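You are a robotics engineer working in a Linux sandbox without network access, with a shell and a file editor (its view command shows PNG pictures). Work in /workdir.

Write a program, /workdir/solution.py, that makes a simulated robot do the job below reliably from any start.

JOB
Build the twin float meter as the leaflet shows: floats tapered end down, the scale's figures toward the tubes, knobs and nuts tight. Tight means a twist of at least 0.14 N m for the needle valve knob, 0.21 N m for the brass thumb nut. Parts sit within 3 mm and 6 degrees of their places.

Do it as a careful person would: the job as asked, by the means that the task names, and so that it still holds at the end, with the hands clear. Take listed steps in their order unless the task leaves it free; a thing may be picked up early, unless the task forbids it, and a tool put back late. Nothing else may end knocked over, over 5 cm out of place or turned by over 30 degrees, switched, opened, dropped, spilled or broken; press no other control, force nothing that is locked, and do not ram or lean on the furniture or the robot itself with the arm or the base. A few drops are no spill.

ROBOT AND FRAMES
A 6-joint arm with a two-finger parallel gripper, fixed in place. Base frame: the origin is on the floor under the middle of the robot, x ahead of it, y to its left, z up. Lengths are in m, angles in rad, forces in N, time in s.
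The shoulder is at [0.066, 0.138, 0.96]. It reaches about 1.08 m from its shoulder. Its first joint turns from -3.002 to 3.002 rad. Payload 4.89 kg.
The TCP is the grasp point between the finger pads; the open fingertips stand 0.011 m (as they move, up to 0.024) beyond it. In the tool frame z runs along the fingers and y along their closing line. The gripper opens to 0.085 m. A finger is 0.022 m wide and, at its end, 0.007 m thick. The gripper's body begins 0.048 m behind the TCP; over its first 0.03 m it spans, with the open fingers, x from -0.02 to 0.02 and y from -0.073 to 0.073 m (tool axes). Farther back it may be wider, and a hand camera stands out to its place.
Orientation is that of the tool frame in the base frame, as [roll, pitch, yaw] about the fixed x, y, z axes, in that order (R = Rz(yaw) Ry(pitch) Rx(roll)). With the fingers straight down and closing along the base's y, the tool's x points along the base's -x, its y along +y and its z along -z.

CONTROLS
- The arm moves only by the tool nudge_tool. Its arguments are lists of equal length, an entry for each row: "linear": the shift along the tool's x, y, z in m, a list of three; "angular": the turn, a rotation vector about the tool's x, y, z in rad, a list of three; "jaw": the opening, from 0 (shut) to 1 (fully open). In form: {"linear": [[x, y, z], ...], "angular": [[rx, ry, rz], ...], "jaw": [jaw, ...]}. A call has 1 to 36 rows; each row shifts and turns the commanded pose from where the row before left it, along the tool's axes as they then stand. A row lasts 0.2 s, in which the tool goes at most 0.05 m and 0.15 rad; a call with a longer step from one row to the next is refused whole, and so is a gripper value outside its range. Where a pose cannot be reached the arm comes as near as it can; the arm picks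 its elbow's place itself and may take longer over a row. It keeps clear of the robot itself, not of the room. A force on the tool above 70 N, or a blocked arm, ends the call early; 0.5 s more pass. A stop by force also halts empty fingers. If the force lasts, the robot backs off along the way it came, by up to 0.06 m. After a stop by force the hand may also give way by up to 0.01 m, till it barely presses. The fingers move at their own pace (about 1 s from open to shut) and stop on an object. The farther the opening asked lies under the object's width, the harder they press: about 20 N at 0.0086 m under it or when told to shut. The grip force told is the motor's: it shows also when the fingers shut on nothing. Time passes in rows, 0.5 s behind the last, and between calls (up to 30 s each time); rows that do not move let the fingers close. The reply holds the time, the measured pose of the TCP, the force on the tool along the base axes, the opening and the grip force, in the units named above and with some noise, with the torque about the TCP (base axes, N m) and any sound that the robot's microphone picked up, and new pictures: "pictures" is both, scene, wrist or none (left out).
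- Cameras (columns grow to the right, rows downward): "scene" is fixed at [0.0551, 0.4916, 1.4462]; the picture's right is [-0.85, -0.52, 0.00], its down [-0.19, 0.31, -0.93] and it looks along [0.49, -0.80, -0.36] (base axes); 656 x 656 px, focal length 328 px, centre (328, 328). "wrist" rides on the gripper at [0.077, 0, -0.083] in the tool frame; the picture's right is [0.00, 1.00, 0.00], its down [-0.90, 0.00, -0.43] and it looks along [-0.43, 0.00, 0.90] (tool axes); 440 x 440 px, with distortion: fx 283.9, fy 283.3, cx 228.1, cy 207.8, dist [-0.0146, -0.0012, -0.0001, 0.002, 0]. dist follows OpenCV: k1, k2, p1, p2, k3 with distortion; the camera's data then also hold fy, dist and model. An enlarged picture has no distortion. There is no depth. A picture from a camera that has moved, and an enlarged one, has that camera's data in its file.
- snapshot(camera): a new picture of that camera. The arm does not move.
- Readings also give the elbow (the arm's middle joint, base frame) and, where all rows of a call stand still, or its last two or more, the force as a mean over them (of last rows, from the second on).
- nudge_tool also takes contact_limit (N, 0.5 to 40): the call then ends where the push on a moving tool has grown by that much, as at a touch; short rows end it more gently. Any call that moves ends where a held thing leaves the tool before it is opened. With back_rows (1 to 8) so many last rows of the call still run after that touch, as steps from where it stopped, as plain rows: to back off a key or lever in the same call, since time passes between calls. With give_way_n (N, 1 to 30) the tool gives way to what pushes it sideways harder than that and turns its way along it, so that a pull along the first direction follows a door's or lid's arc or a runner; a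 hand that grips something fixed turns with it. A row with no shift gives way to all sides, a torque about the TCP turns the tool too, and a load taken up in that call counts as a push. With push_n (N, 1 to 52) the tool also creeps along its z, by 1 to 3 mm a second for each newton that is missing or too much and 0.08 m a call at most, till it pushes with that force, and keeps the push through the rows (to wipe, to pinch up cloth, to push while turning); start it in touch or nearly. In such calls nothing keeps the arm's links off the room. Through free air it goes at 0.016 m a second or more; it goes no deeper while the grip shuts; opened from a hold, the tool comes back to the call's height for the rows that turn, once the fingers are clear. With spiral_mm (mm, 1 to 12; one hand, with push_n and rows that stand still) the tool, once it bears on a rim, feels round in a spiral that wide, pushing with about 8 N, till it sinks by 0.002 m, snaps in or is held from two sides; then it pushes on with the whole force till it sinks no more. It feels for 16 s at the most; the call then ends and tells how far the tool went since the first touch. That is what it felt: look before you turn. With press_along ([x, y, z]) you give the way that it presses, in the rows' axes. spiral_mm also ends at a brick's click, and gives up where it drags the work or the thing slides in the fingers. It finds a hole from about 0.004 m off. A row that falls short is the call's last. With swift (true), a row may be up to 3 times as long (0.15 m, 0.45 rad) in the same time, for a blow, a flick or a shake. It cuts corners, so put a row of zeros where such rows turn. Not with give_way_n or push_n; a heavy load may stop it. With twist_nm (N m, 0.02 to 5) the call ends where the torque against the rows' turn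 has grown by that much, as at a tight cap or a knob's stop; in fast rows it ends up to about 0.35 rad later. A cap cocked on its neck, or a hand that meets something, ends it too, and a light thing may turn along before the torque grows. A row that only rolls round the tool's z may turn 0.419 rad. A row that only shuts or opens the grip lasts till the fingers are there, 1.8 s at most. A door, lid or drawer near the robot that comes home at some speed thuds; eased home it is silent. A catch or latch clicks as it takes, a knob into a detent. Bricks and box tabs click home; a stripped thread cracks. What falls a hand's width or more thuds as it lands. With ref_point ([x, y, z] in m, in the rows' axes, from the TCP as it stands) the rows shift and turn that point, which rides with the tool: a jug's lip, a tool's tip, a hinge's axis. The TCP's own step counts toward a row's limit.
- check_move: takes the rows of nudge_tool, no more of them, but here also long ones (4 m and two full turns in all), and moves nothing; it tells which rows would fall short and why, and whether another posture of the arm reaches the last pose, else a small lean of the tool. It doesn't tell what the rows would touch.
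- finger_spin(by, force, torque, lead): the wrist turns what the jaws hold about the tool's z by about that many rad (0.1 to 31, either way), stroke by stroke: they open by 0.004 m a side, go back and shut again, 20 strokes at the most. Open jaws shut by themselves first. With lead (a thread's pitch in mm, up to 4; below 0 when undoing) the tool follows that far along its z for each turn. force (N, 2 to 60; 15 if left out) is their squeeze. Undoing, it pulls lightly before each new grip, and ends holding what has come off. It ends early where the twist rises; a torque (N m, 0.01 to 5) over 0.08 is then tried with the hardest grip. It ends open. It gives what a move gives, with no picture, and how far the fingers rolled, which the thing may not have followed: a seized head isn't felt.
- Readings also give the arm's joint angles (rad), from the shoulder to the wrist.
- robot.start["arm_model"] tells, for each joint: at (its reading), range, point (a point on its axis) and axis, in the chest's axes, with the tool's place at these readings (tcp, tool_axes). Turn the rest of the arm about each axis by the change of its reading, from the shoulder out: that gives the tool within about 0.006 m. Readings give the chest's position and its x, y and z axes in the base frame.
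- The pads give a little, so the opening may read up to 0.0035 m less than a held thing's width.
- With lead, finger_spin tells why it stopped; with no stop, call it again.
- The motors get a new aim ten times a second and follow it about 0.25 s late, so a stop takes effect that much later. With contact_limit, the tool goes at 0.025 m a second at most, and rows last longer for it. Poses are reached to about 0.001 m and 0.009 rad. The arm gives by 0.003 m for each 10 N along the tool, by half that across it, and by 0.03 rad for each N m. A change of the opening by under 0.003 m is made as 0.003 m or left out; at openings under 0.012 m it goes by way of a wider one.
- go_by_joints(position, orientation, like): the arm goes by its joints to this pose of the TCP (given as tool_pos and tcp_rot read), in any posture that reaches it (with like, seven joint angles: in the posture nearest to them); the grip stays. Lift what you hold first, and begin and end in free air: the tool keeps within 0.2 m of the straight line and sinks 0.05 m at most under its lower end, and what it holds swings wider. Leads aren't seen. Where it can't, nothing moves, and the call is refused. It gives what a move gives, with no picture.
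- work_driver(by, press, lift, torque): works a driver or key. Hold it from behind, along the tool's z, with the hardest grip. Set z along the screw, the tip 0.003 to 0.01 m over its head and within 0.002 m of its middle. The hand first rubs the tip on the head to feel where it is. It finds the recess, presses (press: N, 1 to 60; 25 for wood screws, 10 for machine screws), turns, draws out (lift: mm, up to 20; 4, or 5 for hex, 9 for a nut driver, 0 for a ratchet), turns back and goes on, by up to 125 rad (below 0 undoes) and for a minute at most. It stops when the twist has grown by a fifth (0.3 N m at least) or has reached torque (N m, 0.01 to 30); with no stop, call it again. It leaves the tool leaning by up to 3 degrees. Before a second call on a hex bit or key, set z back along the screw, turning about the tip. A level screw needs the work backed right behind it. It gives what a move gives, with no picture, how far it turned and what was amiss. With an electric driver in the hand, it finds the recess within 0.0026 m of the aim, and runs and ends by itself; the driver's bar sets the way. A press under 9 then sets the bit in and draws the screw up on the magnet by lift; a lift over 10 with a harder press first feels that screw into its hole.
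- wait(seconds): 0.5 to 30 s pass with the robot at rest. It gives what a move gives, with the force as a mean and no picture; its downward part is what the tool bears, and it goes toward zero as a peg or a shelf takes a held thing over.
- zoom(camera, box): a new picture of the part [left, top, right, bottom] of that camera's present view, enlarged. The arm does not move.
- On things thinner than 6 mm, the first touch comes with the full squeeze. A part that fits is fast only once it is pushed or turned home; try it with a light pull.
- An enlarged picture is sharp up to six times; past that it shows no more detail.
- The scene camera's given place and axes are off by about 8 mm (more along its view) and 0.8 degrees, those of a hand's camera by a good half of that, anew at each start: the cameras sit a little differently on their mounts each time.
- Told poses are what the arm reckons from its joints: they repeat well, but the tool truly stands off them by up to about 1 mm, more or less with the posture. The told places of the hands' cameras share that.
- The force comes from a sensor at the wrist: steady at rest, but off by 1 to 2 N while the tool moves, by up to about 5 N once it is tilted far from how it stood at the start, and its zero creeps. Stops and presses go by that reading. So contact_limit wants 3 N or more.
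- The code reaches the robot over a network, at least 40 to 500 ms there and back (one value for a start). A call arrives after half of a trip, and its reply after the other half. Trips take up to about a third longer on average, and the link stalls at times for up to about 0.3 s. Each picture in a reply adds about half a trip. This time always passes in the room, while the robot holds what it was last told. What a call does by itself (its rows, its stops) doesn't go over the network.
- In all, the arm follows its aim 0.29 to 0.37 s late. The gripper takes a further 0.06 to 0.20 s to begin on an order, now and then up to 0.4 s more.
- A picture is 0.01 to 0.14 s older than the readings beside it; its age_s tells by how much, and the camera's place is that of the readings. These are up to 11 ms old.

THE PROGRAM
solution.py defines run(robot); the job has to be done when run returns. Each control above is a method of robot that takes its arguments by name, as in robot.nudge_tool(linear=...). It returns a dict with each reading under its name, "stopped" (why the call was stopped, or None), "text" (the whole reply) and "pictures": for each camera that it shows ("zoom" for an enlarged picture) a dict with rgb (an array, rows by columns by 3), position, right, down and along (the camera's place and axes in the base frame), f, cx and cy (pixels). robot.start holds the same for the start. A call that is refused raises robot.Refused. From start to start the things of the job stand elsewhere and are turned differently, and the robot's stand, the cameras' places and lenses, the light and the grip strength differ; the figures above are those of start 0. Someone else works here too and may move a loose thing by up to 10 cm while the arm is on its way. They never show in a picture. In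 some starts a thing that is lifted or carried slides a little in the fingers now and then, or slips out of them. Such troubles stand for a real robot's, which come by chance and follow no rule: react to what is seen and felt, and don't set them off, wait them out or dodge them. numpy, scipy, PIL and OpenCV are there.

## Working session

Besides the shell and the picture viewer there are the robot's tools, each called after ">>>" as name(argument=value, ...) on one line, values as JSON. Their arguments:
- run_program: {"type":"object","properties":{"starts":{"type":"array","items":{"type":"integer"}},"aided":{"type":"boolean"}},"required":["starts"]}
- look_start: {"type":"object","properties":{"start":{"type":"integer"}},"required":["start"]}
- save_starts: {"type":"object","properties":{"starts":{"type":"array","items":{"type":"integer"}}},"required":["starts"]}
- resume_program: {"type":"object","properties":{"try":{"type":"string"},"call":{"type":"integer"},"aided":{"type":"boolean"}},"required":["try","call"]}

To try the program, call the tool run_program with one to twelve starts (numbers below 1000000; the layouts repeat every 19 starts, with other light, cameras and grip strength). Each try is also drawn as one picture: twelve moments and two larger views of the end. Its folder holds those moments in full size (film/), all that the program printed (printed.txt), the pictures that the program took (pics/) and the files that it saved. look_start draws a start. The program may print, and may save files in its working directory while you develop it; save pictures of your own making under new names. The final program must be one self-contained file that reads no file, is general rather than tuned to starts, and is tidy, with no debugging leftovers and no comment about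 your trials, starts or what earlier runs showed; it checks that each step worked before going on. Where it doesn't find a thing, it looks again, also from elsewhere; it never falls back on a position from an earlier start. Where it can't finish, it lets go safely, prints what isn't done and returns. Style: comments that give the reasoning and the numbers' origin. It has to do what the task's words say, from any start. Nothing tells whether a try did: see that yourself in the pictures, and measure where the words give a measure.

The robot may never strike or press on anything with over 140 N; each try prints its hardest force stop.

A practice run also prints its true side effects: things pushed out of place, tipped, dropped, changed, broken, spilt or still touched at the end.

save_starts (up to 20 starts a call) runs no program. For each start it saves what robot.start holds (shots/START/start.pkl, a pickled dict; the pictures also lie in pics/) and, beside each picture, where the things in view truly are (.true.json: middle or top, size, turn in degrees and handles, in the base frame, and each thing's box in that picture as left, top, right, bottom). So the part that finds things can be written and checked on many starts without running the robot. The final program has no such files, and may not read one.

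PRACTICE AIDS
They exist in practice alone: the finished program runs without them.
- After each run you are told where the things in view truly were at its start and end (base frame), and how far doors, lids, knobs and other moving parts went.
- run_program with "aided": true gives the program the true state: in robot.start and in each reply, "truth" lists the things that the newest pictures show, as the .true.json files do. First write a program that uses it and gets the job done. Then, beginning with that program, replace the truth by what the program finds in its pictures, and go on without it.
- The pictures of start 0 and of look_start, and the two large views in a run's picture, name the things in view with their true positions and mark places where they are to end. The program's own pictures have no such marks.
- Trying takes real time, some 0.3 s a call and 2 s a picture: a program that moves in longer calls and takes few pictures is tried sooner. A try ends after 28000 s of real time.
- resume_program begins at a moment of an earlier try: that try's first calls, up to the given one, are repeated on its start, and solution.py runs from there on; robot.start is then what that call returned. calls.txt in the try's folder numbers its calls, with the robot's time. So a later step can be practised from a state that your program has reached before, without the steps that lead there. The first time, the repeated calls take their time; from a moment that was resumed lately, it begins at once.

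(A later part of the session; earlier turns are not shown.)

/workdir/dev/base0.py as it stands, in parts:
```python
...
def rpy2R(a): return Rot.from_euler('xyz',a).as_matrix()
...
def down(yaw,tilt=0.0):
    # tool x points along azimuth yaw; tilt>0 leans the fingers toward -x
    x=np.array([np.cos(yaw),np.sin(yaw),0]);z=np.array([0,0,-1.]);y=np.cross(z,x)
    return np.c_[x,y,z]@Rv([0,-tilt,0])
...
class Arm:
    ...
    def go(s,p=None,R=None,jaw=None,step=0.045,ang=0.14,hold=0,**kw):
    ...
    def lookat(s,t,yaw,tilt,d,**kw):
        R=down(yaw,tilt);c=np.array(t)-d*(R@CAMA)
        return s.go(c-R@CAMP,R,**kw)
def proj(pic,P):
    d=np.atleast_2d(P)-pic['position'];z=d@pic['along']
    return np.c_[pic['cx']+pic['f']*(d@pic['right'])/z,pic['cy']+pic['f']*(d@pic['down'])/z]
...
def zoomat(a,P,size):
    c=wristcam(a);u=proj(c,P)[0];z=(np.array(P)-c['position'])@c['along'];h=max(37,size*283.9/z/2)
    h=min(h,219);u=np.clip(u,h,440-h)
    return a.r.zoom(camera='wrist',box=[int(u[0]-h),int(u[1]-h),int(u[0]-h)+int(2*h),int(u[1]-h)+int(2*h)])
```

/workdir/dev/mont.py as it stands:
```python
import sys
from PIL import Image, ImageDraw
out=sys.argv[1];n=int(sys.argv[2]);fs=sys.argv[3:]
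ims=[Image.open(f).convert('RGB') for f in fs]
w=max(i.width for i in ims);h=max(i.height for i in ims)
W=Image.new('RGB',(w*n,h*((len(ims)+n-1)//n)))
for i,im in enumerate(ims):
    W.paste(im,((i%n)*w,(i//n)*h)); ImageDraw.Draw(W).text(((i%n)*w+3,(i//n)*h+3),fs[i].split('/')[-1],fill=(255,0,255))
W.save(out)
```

View /workdir/pics/a.png

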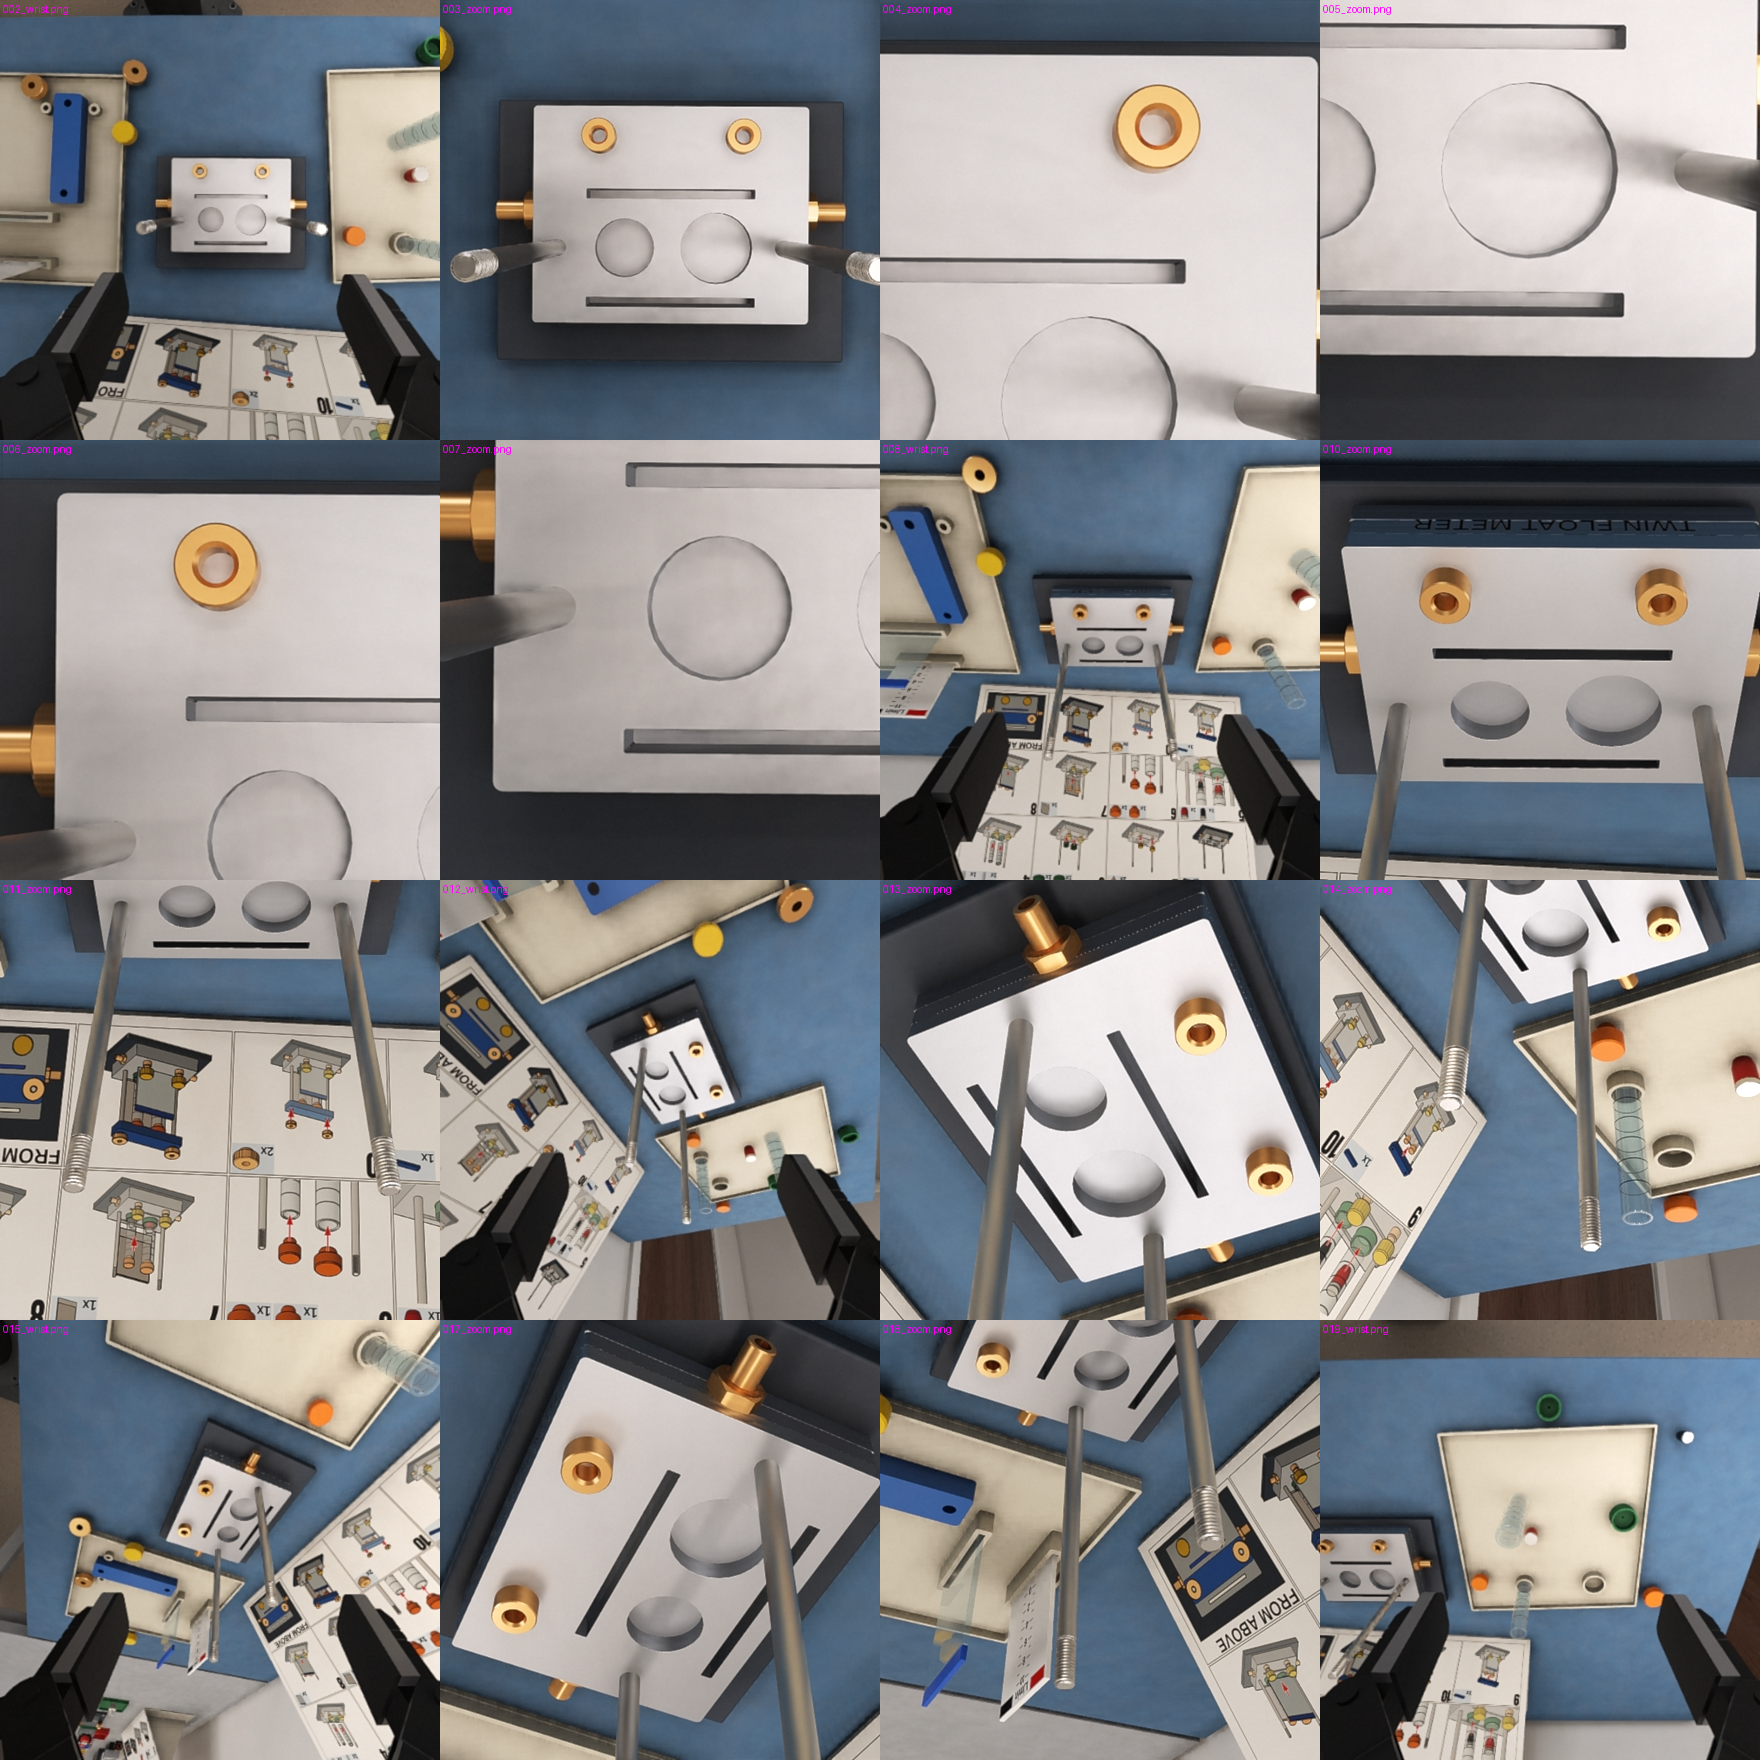

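```bash
cd /workdir; D=$(ls -d runs/*|tail -1); python3 dev/mont.py pics/a.png 5 $(ls $D/pics/*.png | tail -n 18)
```

```text
(no output)
```

View /workdir/pics/a.png

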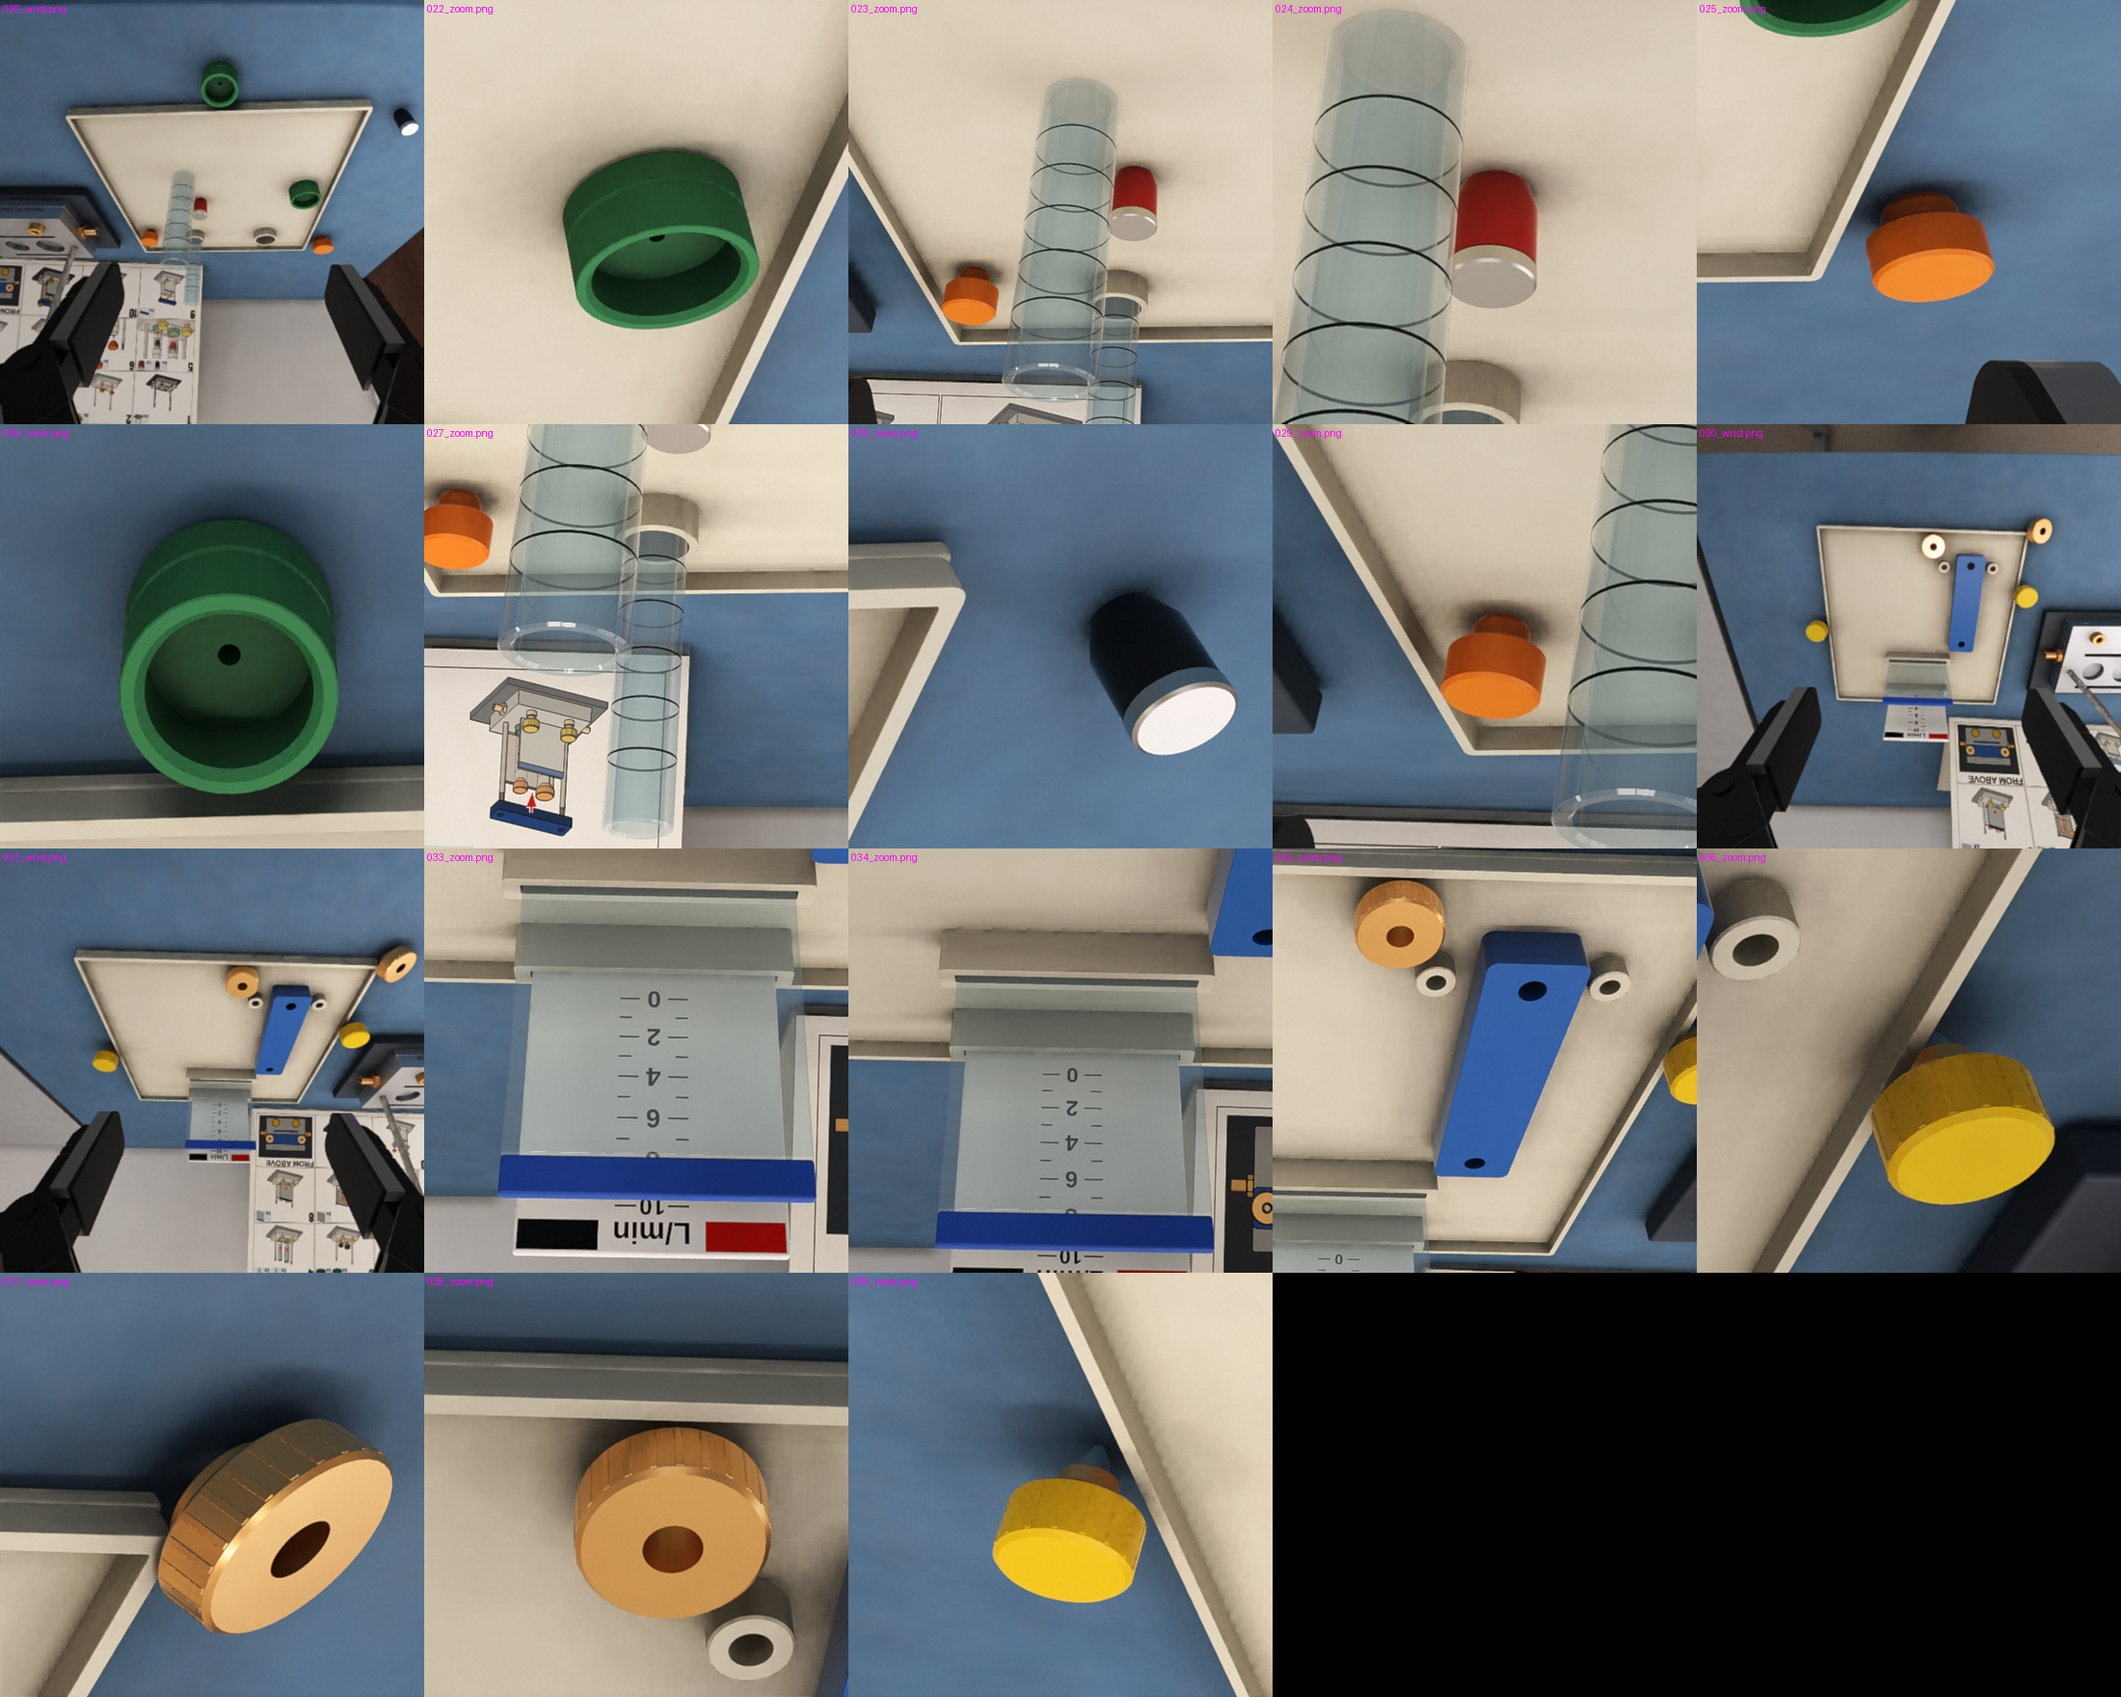

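```bash
cd /workdir; cat dev/base0.py > solution.py; cat >> solution.py <<'EOF'
def run(robot):
    a=Arm(robot)
    sc=robot.start['pictures']['scene']
    log=[]
    P=np.array([0.60,0.0,1.21])
    a.go(a.p+[0,0,0.1])
    d=sc['position']-P;az=np.arctan2(d[1],d[0])
    def shot(off=0.07,size=0.24):
        Q=a.p+[0,0,off];u=proj(sc,Q)[0];h=int(size*sc['f']/((Q-sc['position'])@sc['along'])/2)
        z=robot.zoom(camera='scene',box=[int(u[0])-h,int(u[1])-h,int(u[0])+h,int(u[1])+h])
        log.append((a.last,z));print(a.last['finger_gap'],a.last['grip_force'],a.last['tool_pos'],a.p)
    a.go(P,down(az+np.pi/2),hold=3);shot();shot(0.18,0.5)
    a.go(P,down(az+np.pi),hold=3);shot()
    for g in (0.06,0.04,0.028,0.013,0.0):
        a.go(jaw=g/0.085,hold=4);shot()
        log.append((a.last,robot.snapshot(camera='wrist')))
    a.go(P,down(az+np.pi/2),hold=3,jaw=0.028/0.085);shot()
    a.go(P,down(az),hold=3);shot()
    pickle.dump(log,open('log1.pkl','wb'))
EOF
```

```text
(no output)
```

>>> run_program(starts=[5])

```text
start 5: the program ran to its end; ended at 27 s after 25 calls; force stops 0; side effects: none; picture: runs/005_start5/film.png
truly, at the start (base frame, m): wide tube bush middle [0.742, -0.11, 0.753], turned 2.0 degrees; wide sight tube middle [0.745, -0.037, 0.794], turned 94.0 degrees; wide float middle [0.605, -0.107, 0.751], turned -71.0 degrees; wide float stop middle [0.684, -0.015, 0.754], turned -108.0 degrees; narrow tube bush middle [0.688, 0.051, 0.753], turned 7.0 degrees; narrow sight tube middle [0.815, -0.103, 0.794], turned -124.0 degrees; narrow float middle [0.838, 0.021, 0.755], turned 129.0 degrees; narrow float stop middle [0.8, -0.039, 0.754], turned -93.0 degrees; scale plate middle [0.452, -0.479, 0.796], turned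 -131.0 degrees; splash guard middle [0.41, -0.443, 0.796], turned -131.0 degrees; head block middle [0.36, -0.399, 0.752], turned -131.0 degrees; needle valve knob middle [0.486, -0.335, 0.755], turned -120.0 degrees; brass thumb nut middle [0.429, -0.313, 0.752], turned -99.0 degrees; needle valve knob middle [0.338, -0.266, 0.759], turned -28.0 degrees; float meter base middle [0.598, -0.265, 0.832], turned -135.0 degrees; frame parts tray middle [0.373, -0.411, 0.75], turned -131.0 degrees
truly, at the end (base frame, m): wide tube bush middle [0.742, -0.11, 0.753], turned 2.0 degrees; wide sight tube middle [0.745, -0.037, 0.794], turned 94.0 degrees; wide float middle [0.605, -0.107, 0.751], turned -71.0 degrees; wide float stop middle [0.684, -0.015, 0.754], turned -108.0 degrees; narrow tube bush middle [0.688, 0.051, 0.753], turned 7.0 degrees; narrow sight tube middle [0.815, -0.103, 0.794], turned -124.0 degrees; narrow float middle [0.838, 0.021, 0.755], turned 129.0 degrees; narrow float stop middle [0.8, -0.039, 0.754], turned -93.0 degrees; scale plate middle [0.452, -0.479, 0.796], turned -131.0 degrees; splash guard middle [0.41, -0.443, 0.796], turned -131.0 degrees; head block middle [0.36, -0.399, 0.752], turned -131.0 degrees; needle valve knob middle [0.486, -0.335, 0.755], turned -120.0 degrees; brass thumb nut middle [0.429, -0.313, 0.752], turned -99.0 degrees; needle valve knob middle [0.338, -0.266, 0.759], turned -28.0 degrees; brass thumb nut middle [0.474, -0.513, 0.749], turned -22.0 degrees
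0.0852 0.1 [0.5993, 0.0009, 1.2099] [0.6  0.   1.21]
0.0852 0.1 [0.5993, 0.0009, 1.2099] [0.6  0.   1.21]
0.0852 0.0 [0.5996, -0.0001, 1.2101] [0.6  0.   1.21]
0.0604 0.0 [0.5996, -0.0001, 1.2101] [0.6  0.   1.21]
0.0404 0.0 [0.5996, -0.0001, 1.2101] [0.6  0.   1.21]
0.0284 0.1 [0.5996, -0.0001, 1.2101] [0.6  0.   1.21]
0.0132 0.0 [0.5996, -0.0001, 1.2101] [0.6  0.   1.21]
0.0 21.1 [0.5996, -0.0001, 1.2101] [0.6  0.   1.21]
0.028 0.2 [0.5996, -0.0, 1.2101] [0.6  0.   1.21]
0.028 0.1 [0.5996, -0.0, 1.2101] [0.6  0.   1.21]
```

```bash
cd /workdir; D=$(ls -d runs/*|tail -1); python3 - <<EOF
import pickle,numpy as np,cv2
exec(open('dev/base0.py').read())
log=pickle.load(open('$D/log1.pkl','rb'))
outs=[]
for k,(r,z) in enumerate(log):
    if 'zoom' not in z['pictures']: continue
    pic=z['pictures']['zoom'];R=rpy2R(r['tcp_rot']);p=np.array(r['tool_pos'])
    v=R.T@(pic['position']-p);ax=0 if abs(v[1])>abs(v[0]) else 1
    s=0.0004 if k!=1 else 0.0008
    U,V=np.meshgrid((np.arange(600)-300)*s,(np.arange(600)-500)*s)
    P=p+U[...,None]*R[:,ax]+V[...,None]*R[:,2]
    uv=proj(pic,P.reshape(-1,3)).reshape(600,600,2).astype('f4')-0.5
    im=cv2.remap(pic['rgb'],uv[...,0],uv[...,1],cv2.INTER_CUBIC)
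    im=(255*(im/255.)**0.55).astype('u1')
    for t in range(0,600,50):
        ov=im.copy();cv2.line(ov,(t,0),(t,600),(255,0,0) if t==300 else (0,160,255),1);cv2.line(ov,(0,t),(600,t),(255,0,0) if t==500 else (0,160,255),1);im=cv2.addWeighted(im,.6,ov,.4,0)
    cv2.putText(im,f"{'xy'[ax]} gap {r['finger_gap']} grid {s*50}",(5,20),0,0.6,(255,0,0),2)
    outs.append(im)
outs=[outs[i] for i in (8,1,2,4,5,7)]
cv2.imwrite('pics/a.png',np.vstack([np.hstack(outs[:3]),np.hstack(outs[3:])])[...,::-1])
EOF
```

```text
(no output)
```

View /workdir/pics/a.png

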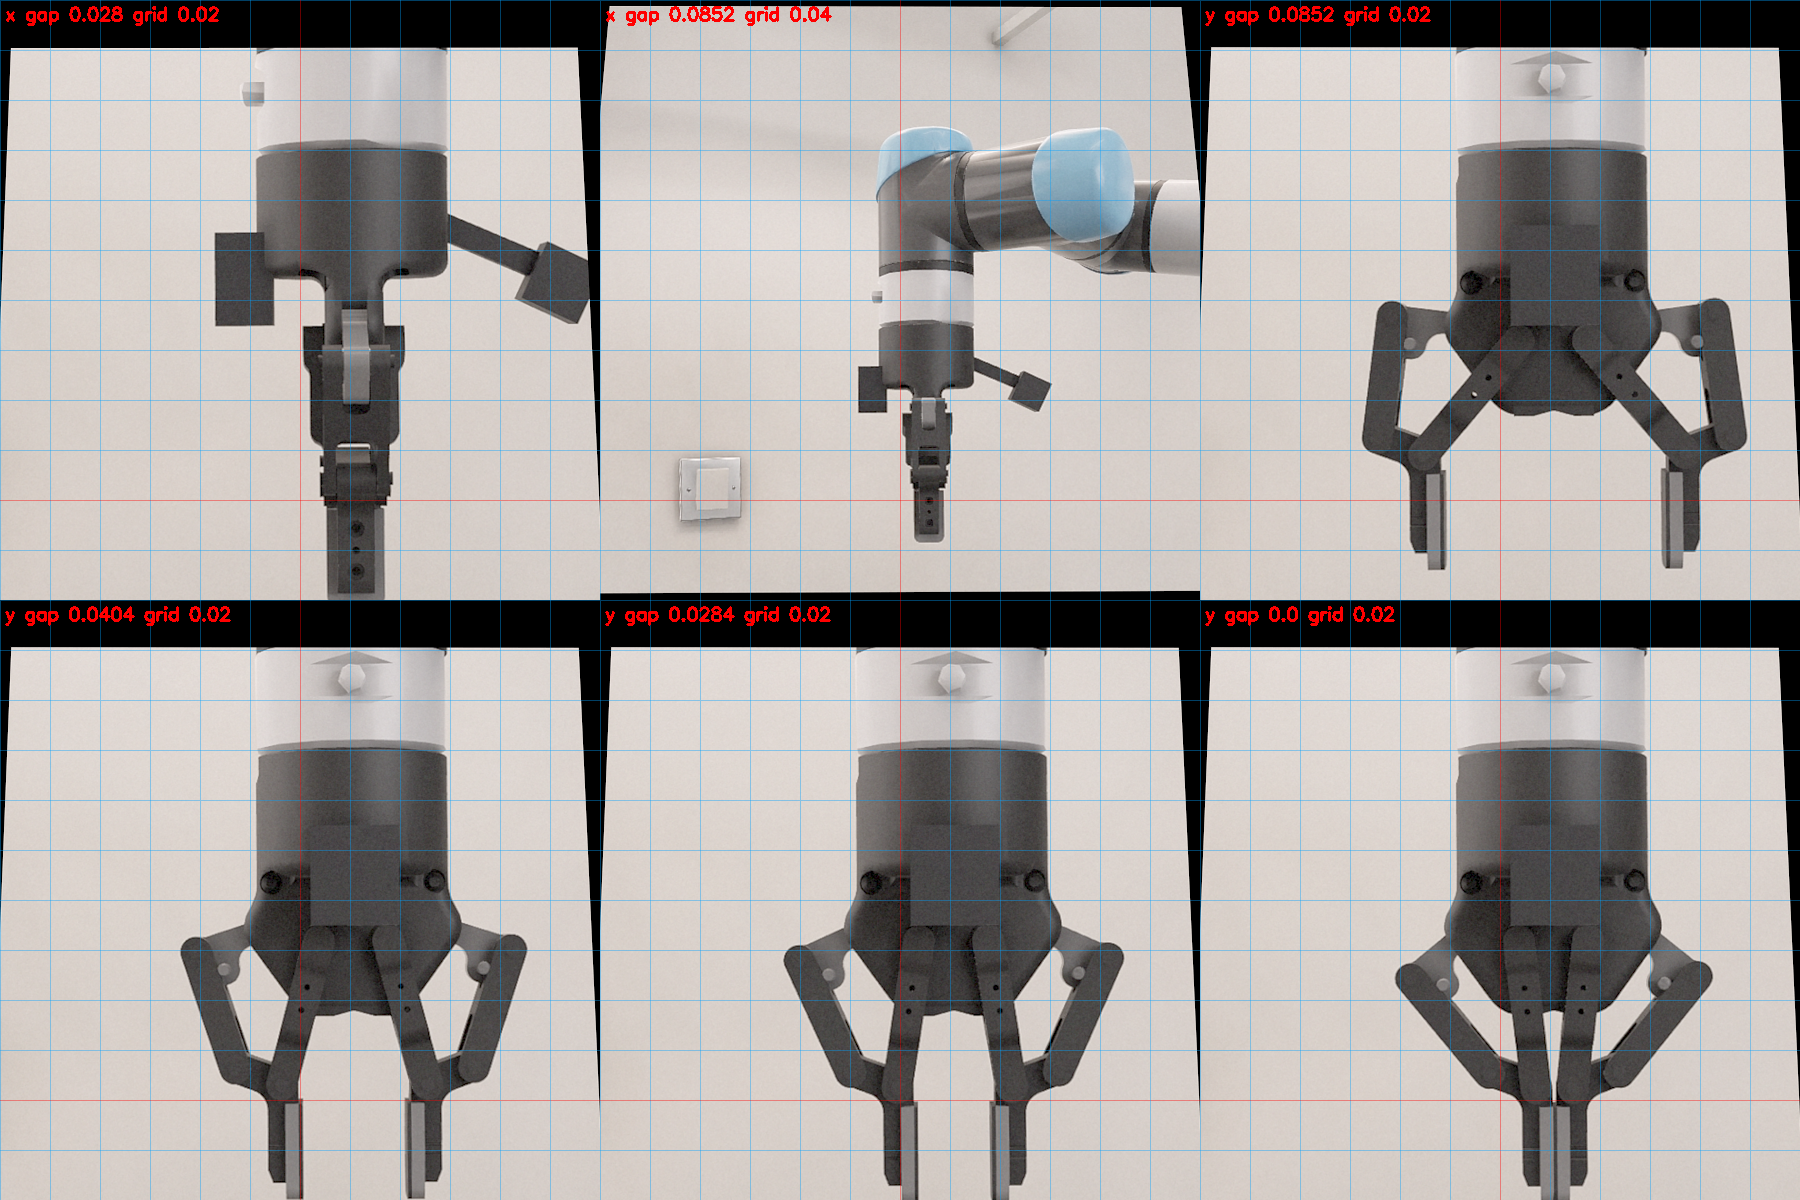

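```bash
cd /workdir; cat > dev/t1.py <<'EOF'
import pickle,numpy as np,cv2,json
exec(open('dev/base0.py').read())
outs=[]
for s in range(19):
    d=pickle.load(open(f'shots/{s}/start.pkl','rb'));pic=d['pictures']['scene']
    X,Y=np.meshgrid(np.arange(-0.5,1.3,0.005),np.arange(-1.2,0.6,0.005))
    P=np.c_[X.ravel(),Y.ravel(),np.full(X.size,0.74)]
    uv=proj(pic,P).reshape(*X.shape,2).astype('f4')-0.5
    im=cv2.remap(pic['rgb'],uv[...,0],uv[...,1],cv2.INTER_LINEAR)
    f=im.astype(float)+1
    m=(f[...,2]/f[...,0]>1.3)&(f[...,1]/f[...,0]>1.15)&(f[...,2]>40)
    n,lab,st,cen=cv2.connectedComponentsWithStats(m.astype('u1'))
    k=1+np.argmax(st[1:,4]);pts=np.argwhere(lab==k)[:,::-1]
    rect=cv2.minAreaRect(pts)
    im=im.copy();cv2.polylines(im,[cv2.boxPoints(rect).astype(int)],True,(255,0,0))
    c=np.array(rect[0])*0.005+[-0.5,-1.2]
    t=json.load(open(f'shots/{s}/pics/000_scene.true.json'))['things']+json.load(open(f'shots/{s}/pics/000_wrist.true.json'))['things']
    b=[x['centre'] for x in t if 'base' in x['name']]
    print(s,c.round(3),np.array(rect[1]).round()*0.005,round(rect[2]),b[:1],d['pictures']['wrist']['cx'],d['pictures']['wrist']['cy'],d['pictures']['wrist']['dist'])
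    outs.append(im)
outs.append(outs[0]*0)
cv2.imwrite('pics/a.png',np.vstack([np.hstack(outs[i:i+5]) for i in range(0,20,5)])[...,::-1])
EOF
python3 dev/t1.py
```

```text
0 [ 0.591 -0.521] [1.08  0.645] 45 [] 228.1 207.8 [-0.0146 -0.0012 -0.0001  0.002   0.    ]
1 [ 0.695 -0.324] [0.88  0.655] 44 [[0.597, -0.336, 0.832]] 228.1 207.8 [-0.0146 -0.0012 -0.0001  0.002   0.    ]
2 [ 0.58  -0.374] [1.09  0.635] 45 [[0.527, -0.336, 0.832]] 228.1 207.8 [-0.0146 -0.0012 -0.0001  0.002   0.    ]
3 [ 0.562 -0.389] [1.065 0.63 ] 46 [] 228.1 207.8 [-0.0146 -0.0012 -0.0001  0.002   0.    ]
4 [ 0.785 -0.44 ] [1.05  0.615] 46 [] 228.1 207.8 [-0.0146 -0.0012 -0.0001  0.002   0.    ]
5 [ 0.586 -0.259] [1.045 0.61 ] 44 [[0.598, -0.265, 0.832]] 228.1 207.8 [-0.0146 -0.0012 -0.0001  0.002   0.    ]
6 [ 0.71 -0.51] [1.06  0.615] 46 [] 228.1 207.8 [-0.0146 -0.0012 -0.0001  0.002   0.    ]
7 [ 0.586 -0.476] [1.08 0.64] 45 [] 228.1 207.8 [-0.0146 -0.0012 -0.0001  0.002   0.    ]
8 [ 0.272 -0.719] [0.62 1.06] 90 [[0.285, -0.66, 0.832]] 228.1 207.8 [-0.0146 -0.0012 -0.0001  0.002   0.    ]
9 [ 0.723 -0.442] [1.08 0.63] 45 [] 228.1 207.8 [-0.0146 -0.0012 -0.0001  0.002   0.    ]
10 [ 0.626 -0.446] [1.075 0.655] 45 [[0.598, -0.407, 0.832]] 228.1 207.8 [-0.0146 -0.0012 -0.0001  0.002   0.    ]
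11 [ 0.652 -0.524] [1.1  0.64] 44 [] 228.1 207.8 [-0.0146 -0.0012 -0.0001  0.002   0.    ]
12 [ 0.789 -0.454] [1.055 0.63 ] 45 [[0.739, -0.407, 0.832]] 228.1 207.8 [-0.0146 -0.0012 -0.0001  0.002   0.    ]
13 [ 0.589 -0.353] [1.085 0.835] 40 [[0.633, -0.442, 0.832]] 228.1 207.8 [-0.0146 -0.0012 -0.0001  0.002   0.    ]
14 [ 0.727 -0.375] [1.095 0.64 ] 45 [[0.668, -0.336, 0.832]] 228.1 207.8 [-0.0146 -0.0012 -0.0001  0.002   0.    ]
15 [ 0.673 -0.48 ] [1.05 0.62] 45 [] 228.1 207.8 [-0.0146 -0.0012 -0.0001  0.002   0.    ]
16 [ 0.5   -0.345] [1.115 0.92 ] 45 [[0.562, -0.371, 0.832]] 228.1 207.8 [-0.0146 -0.0012 -0.0001  0.002   0.    ]
17 [ 0.629 -0.278] [1.025 0.615] 44 [] 228.1 207.8 [-0.0146 -0.0012 -0.0001  0.002   0.    ]
18 [ 0.606 -0.481] [1.06 0.62] 45 [[0.562, -0.442, 0.832]] 228.1 207.8 [-0.0146 -0.0012 -0.0001  0.002   0.    ]
```

View /workdir/pics/a.png

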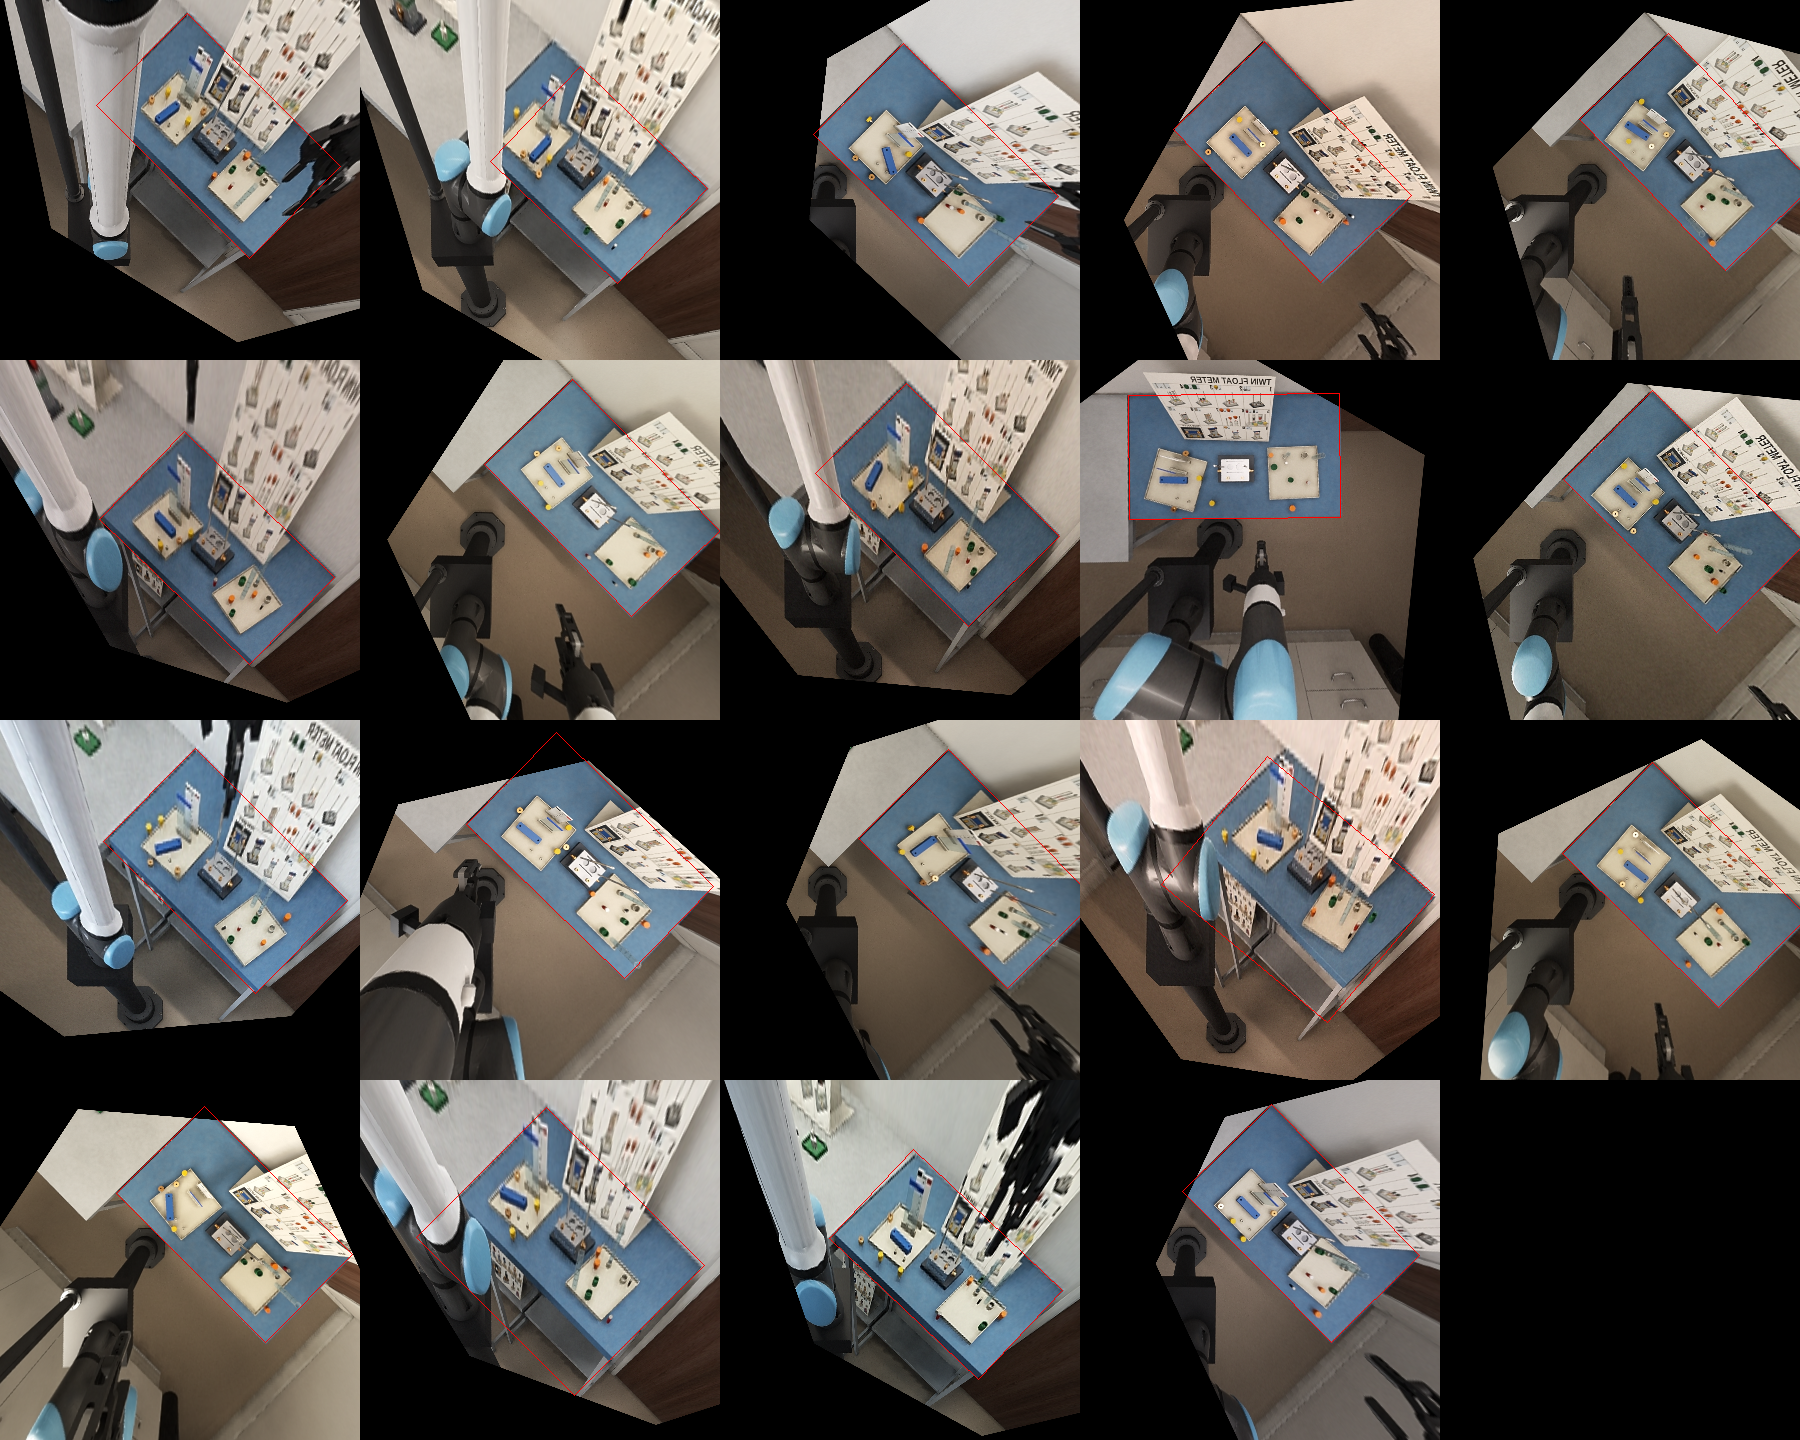

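```bash
cd /workdir; cat dev/base0.py > solution.py; cat >> solution.py <<'EOF'
def bench(pic):
    X,Y=np.meshgrid(np.arange(-1.3,1.3,0.005),np.arange(-1.3,1.3,0.005))
    P=np.c_[X.ravel(),Y.ravel(),np.full(X.size,0.74)]
    uv=proj(pic,P);uv[(P-pic['position'])@pic['along']<0.05]=-10
    uv=uv.reshape(*X.shape,2).astype('f4')-0.5
    f=cv2.remap(pic['rgb'],uv[...,0],uv[...,1],cv2.INTER_LINEAR).astype(float)+1
    m=(f[...,2]/f[...,0]>1.3)&(f[...,1]/f[...,0]>1.15)&(f[...,2]>40)
    n,lab,st,cen=cv2.connectedComponentsWithStats(m.astype('u1'))
    k=1+np.argmax(st[1:,4]);rect=cv2.minAreaRect(np.argwhere(lab==k)[:,::-1])
    c=np.array(rect[0])*0.005-1.3
    an=np.radians(rect[2]+(90 if rect[1][0]>rect[1][1] else 0))
    if np.array([np.cos(an),np.sin(an)])@c>0: an+=np.pi
    return np.r_[c,0.74],an
def run(robot):
    a=Arm(robot);T={};log=[]
    def upd(r):
        for t in r.get('truth',[]):
            for k in list(T):
                if k[0]==t['name'] and (np.linalg.norm(np.subtract(k[1],t['centre']))<0.02 or not any(w in k[0] for w in('knob','nut'))): del T[k]
            T[(t['name'],tuple(t['centre']))]=t
    def rec(tag,r):
        upd(r);log.append((tag,{k:v for k,v in a.last.items() if k!='pictures'},r))
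    def get(n): return [t for k,t in T.items() if n in k[0]]
    upd(robot.start)
    c,yaw=bench(robot.start['pictures']['scene']);F=np.array([np.cos(yaw),np.sin(yaw),0])
    a.go([a.p[0],a.p[1],1.2])
    rec('over',a.lookat(c+0.05*F,yaw,-0.15,0.68,hold=2,pictures='wrist'))
    rec('overz',zoomat(a,c+0.06*F,0.5))
    b=get('base')
    B=np.array(b[0]['centre']) if b else c+0.06*F
    B[2]=0.778
    if b: yaw=np.radians(b[0]['yaw']-90)
    F=np.array([np.cos(yaw),np.sin(yaw),0]);X=np.array([-F[1],F[0],0])
    for dy,tl,d in((0,-0.3,0.33),(1.3,0.1,0.34),(0,0.25,0.34),(-1.3,0.1,0.34)):
        a.lookat(B,yaw+dy,tl,d,hold=3)
        rec('base',zoomat(a,B,0.19))
    for sx in(-1,1):
        C=B+sx*0.28*X+0.01*F;C[2]=0.74
        a.lookat(C,yaw,-0.35,0.5,hold=3)
        rec('top',zoomat(a,C,0.5))
        a.lookat(C,yaw,0.1,0.52,hold=3)
        rec('obl',zoomat(a,C,0.52))
    parts=[t for t in T.values() if not any(w in t['name'] for w in('tray','base','leaf'))]
    parts.sort(key=lambda t:-np.dot(t['centre'],X))
    for t in parts:
        P=np.array(t['centre']);R=down(yaw)
        a.go(np.r_[P[:2],0]+[0,0,0.97 if t['size'][2]>0.05 or abs((P-B)@X)<0.16 else 0.89],R,hold=3) if False else None
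        p=np.r_[P[:2],0.97]
        a.go(p,R,hold=3)
        rec('part:'+t['name'],zoomat(a,P,max(t['size'])*1.2+0.03))
    for t in sorted(T.values(),key=lambda t:t['name']):
        d=np.array(t['centre'])-B
        print(f"{t['name']:20s} {d@X:6.3f} {-d@F:6.3f} {t['centre'][2]} yaw {(t['yaw']-np.degrees(yaw)-90+180)%360-180:5.0f} tilt {t['tilt']}")
    pickle.dump((log,list(T.values())),open('log1.pkl','wb'))
EOF
```

```text
(no output)
```

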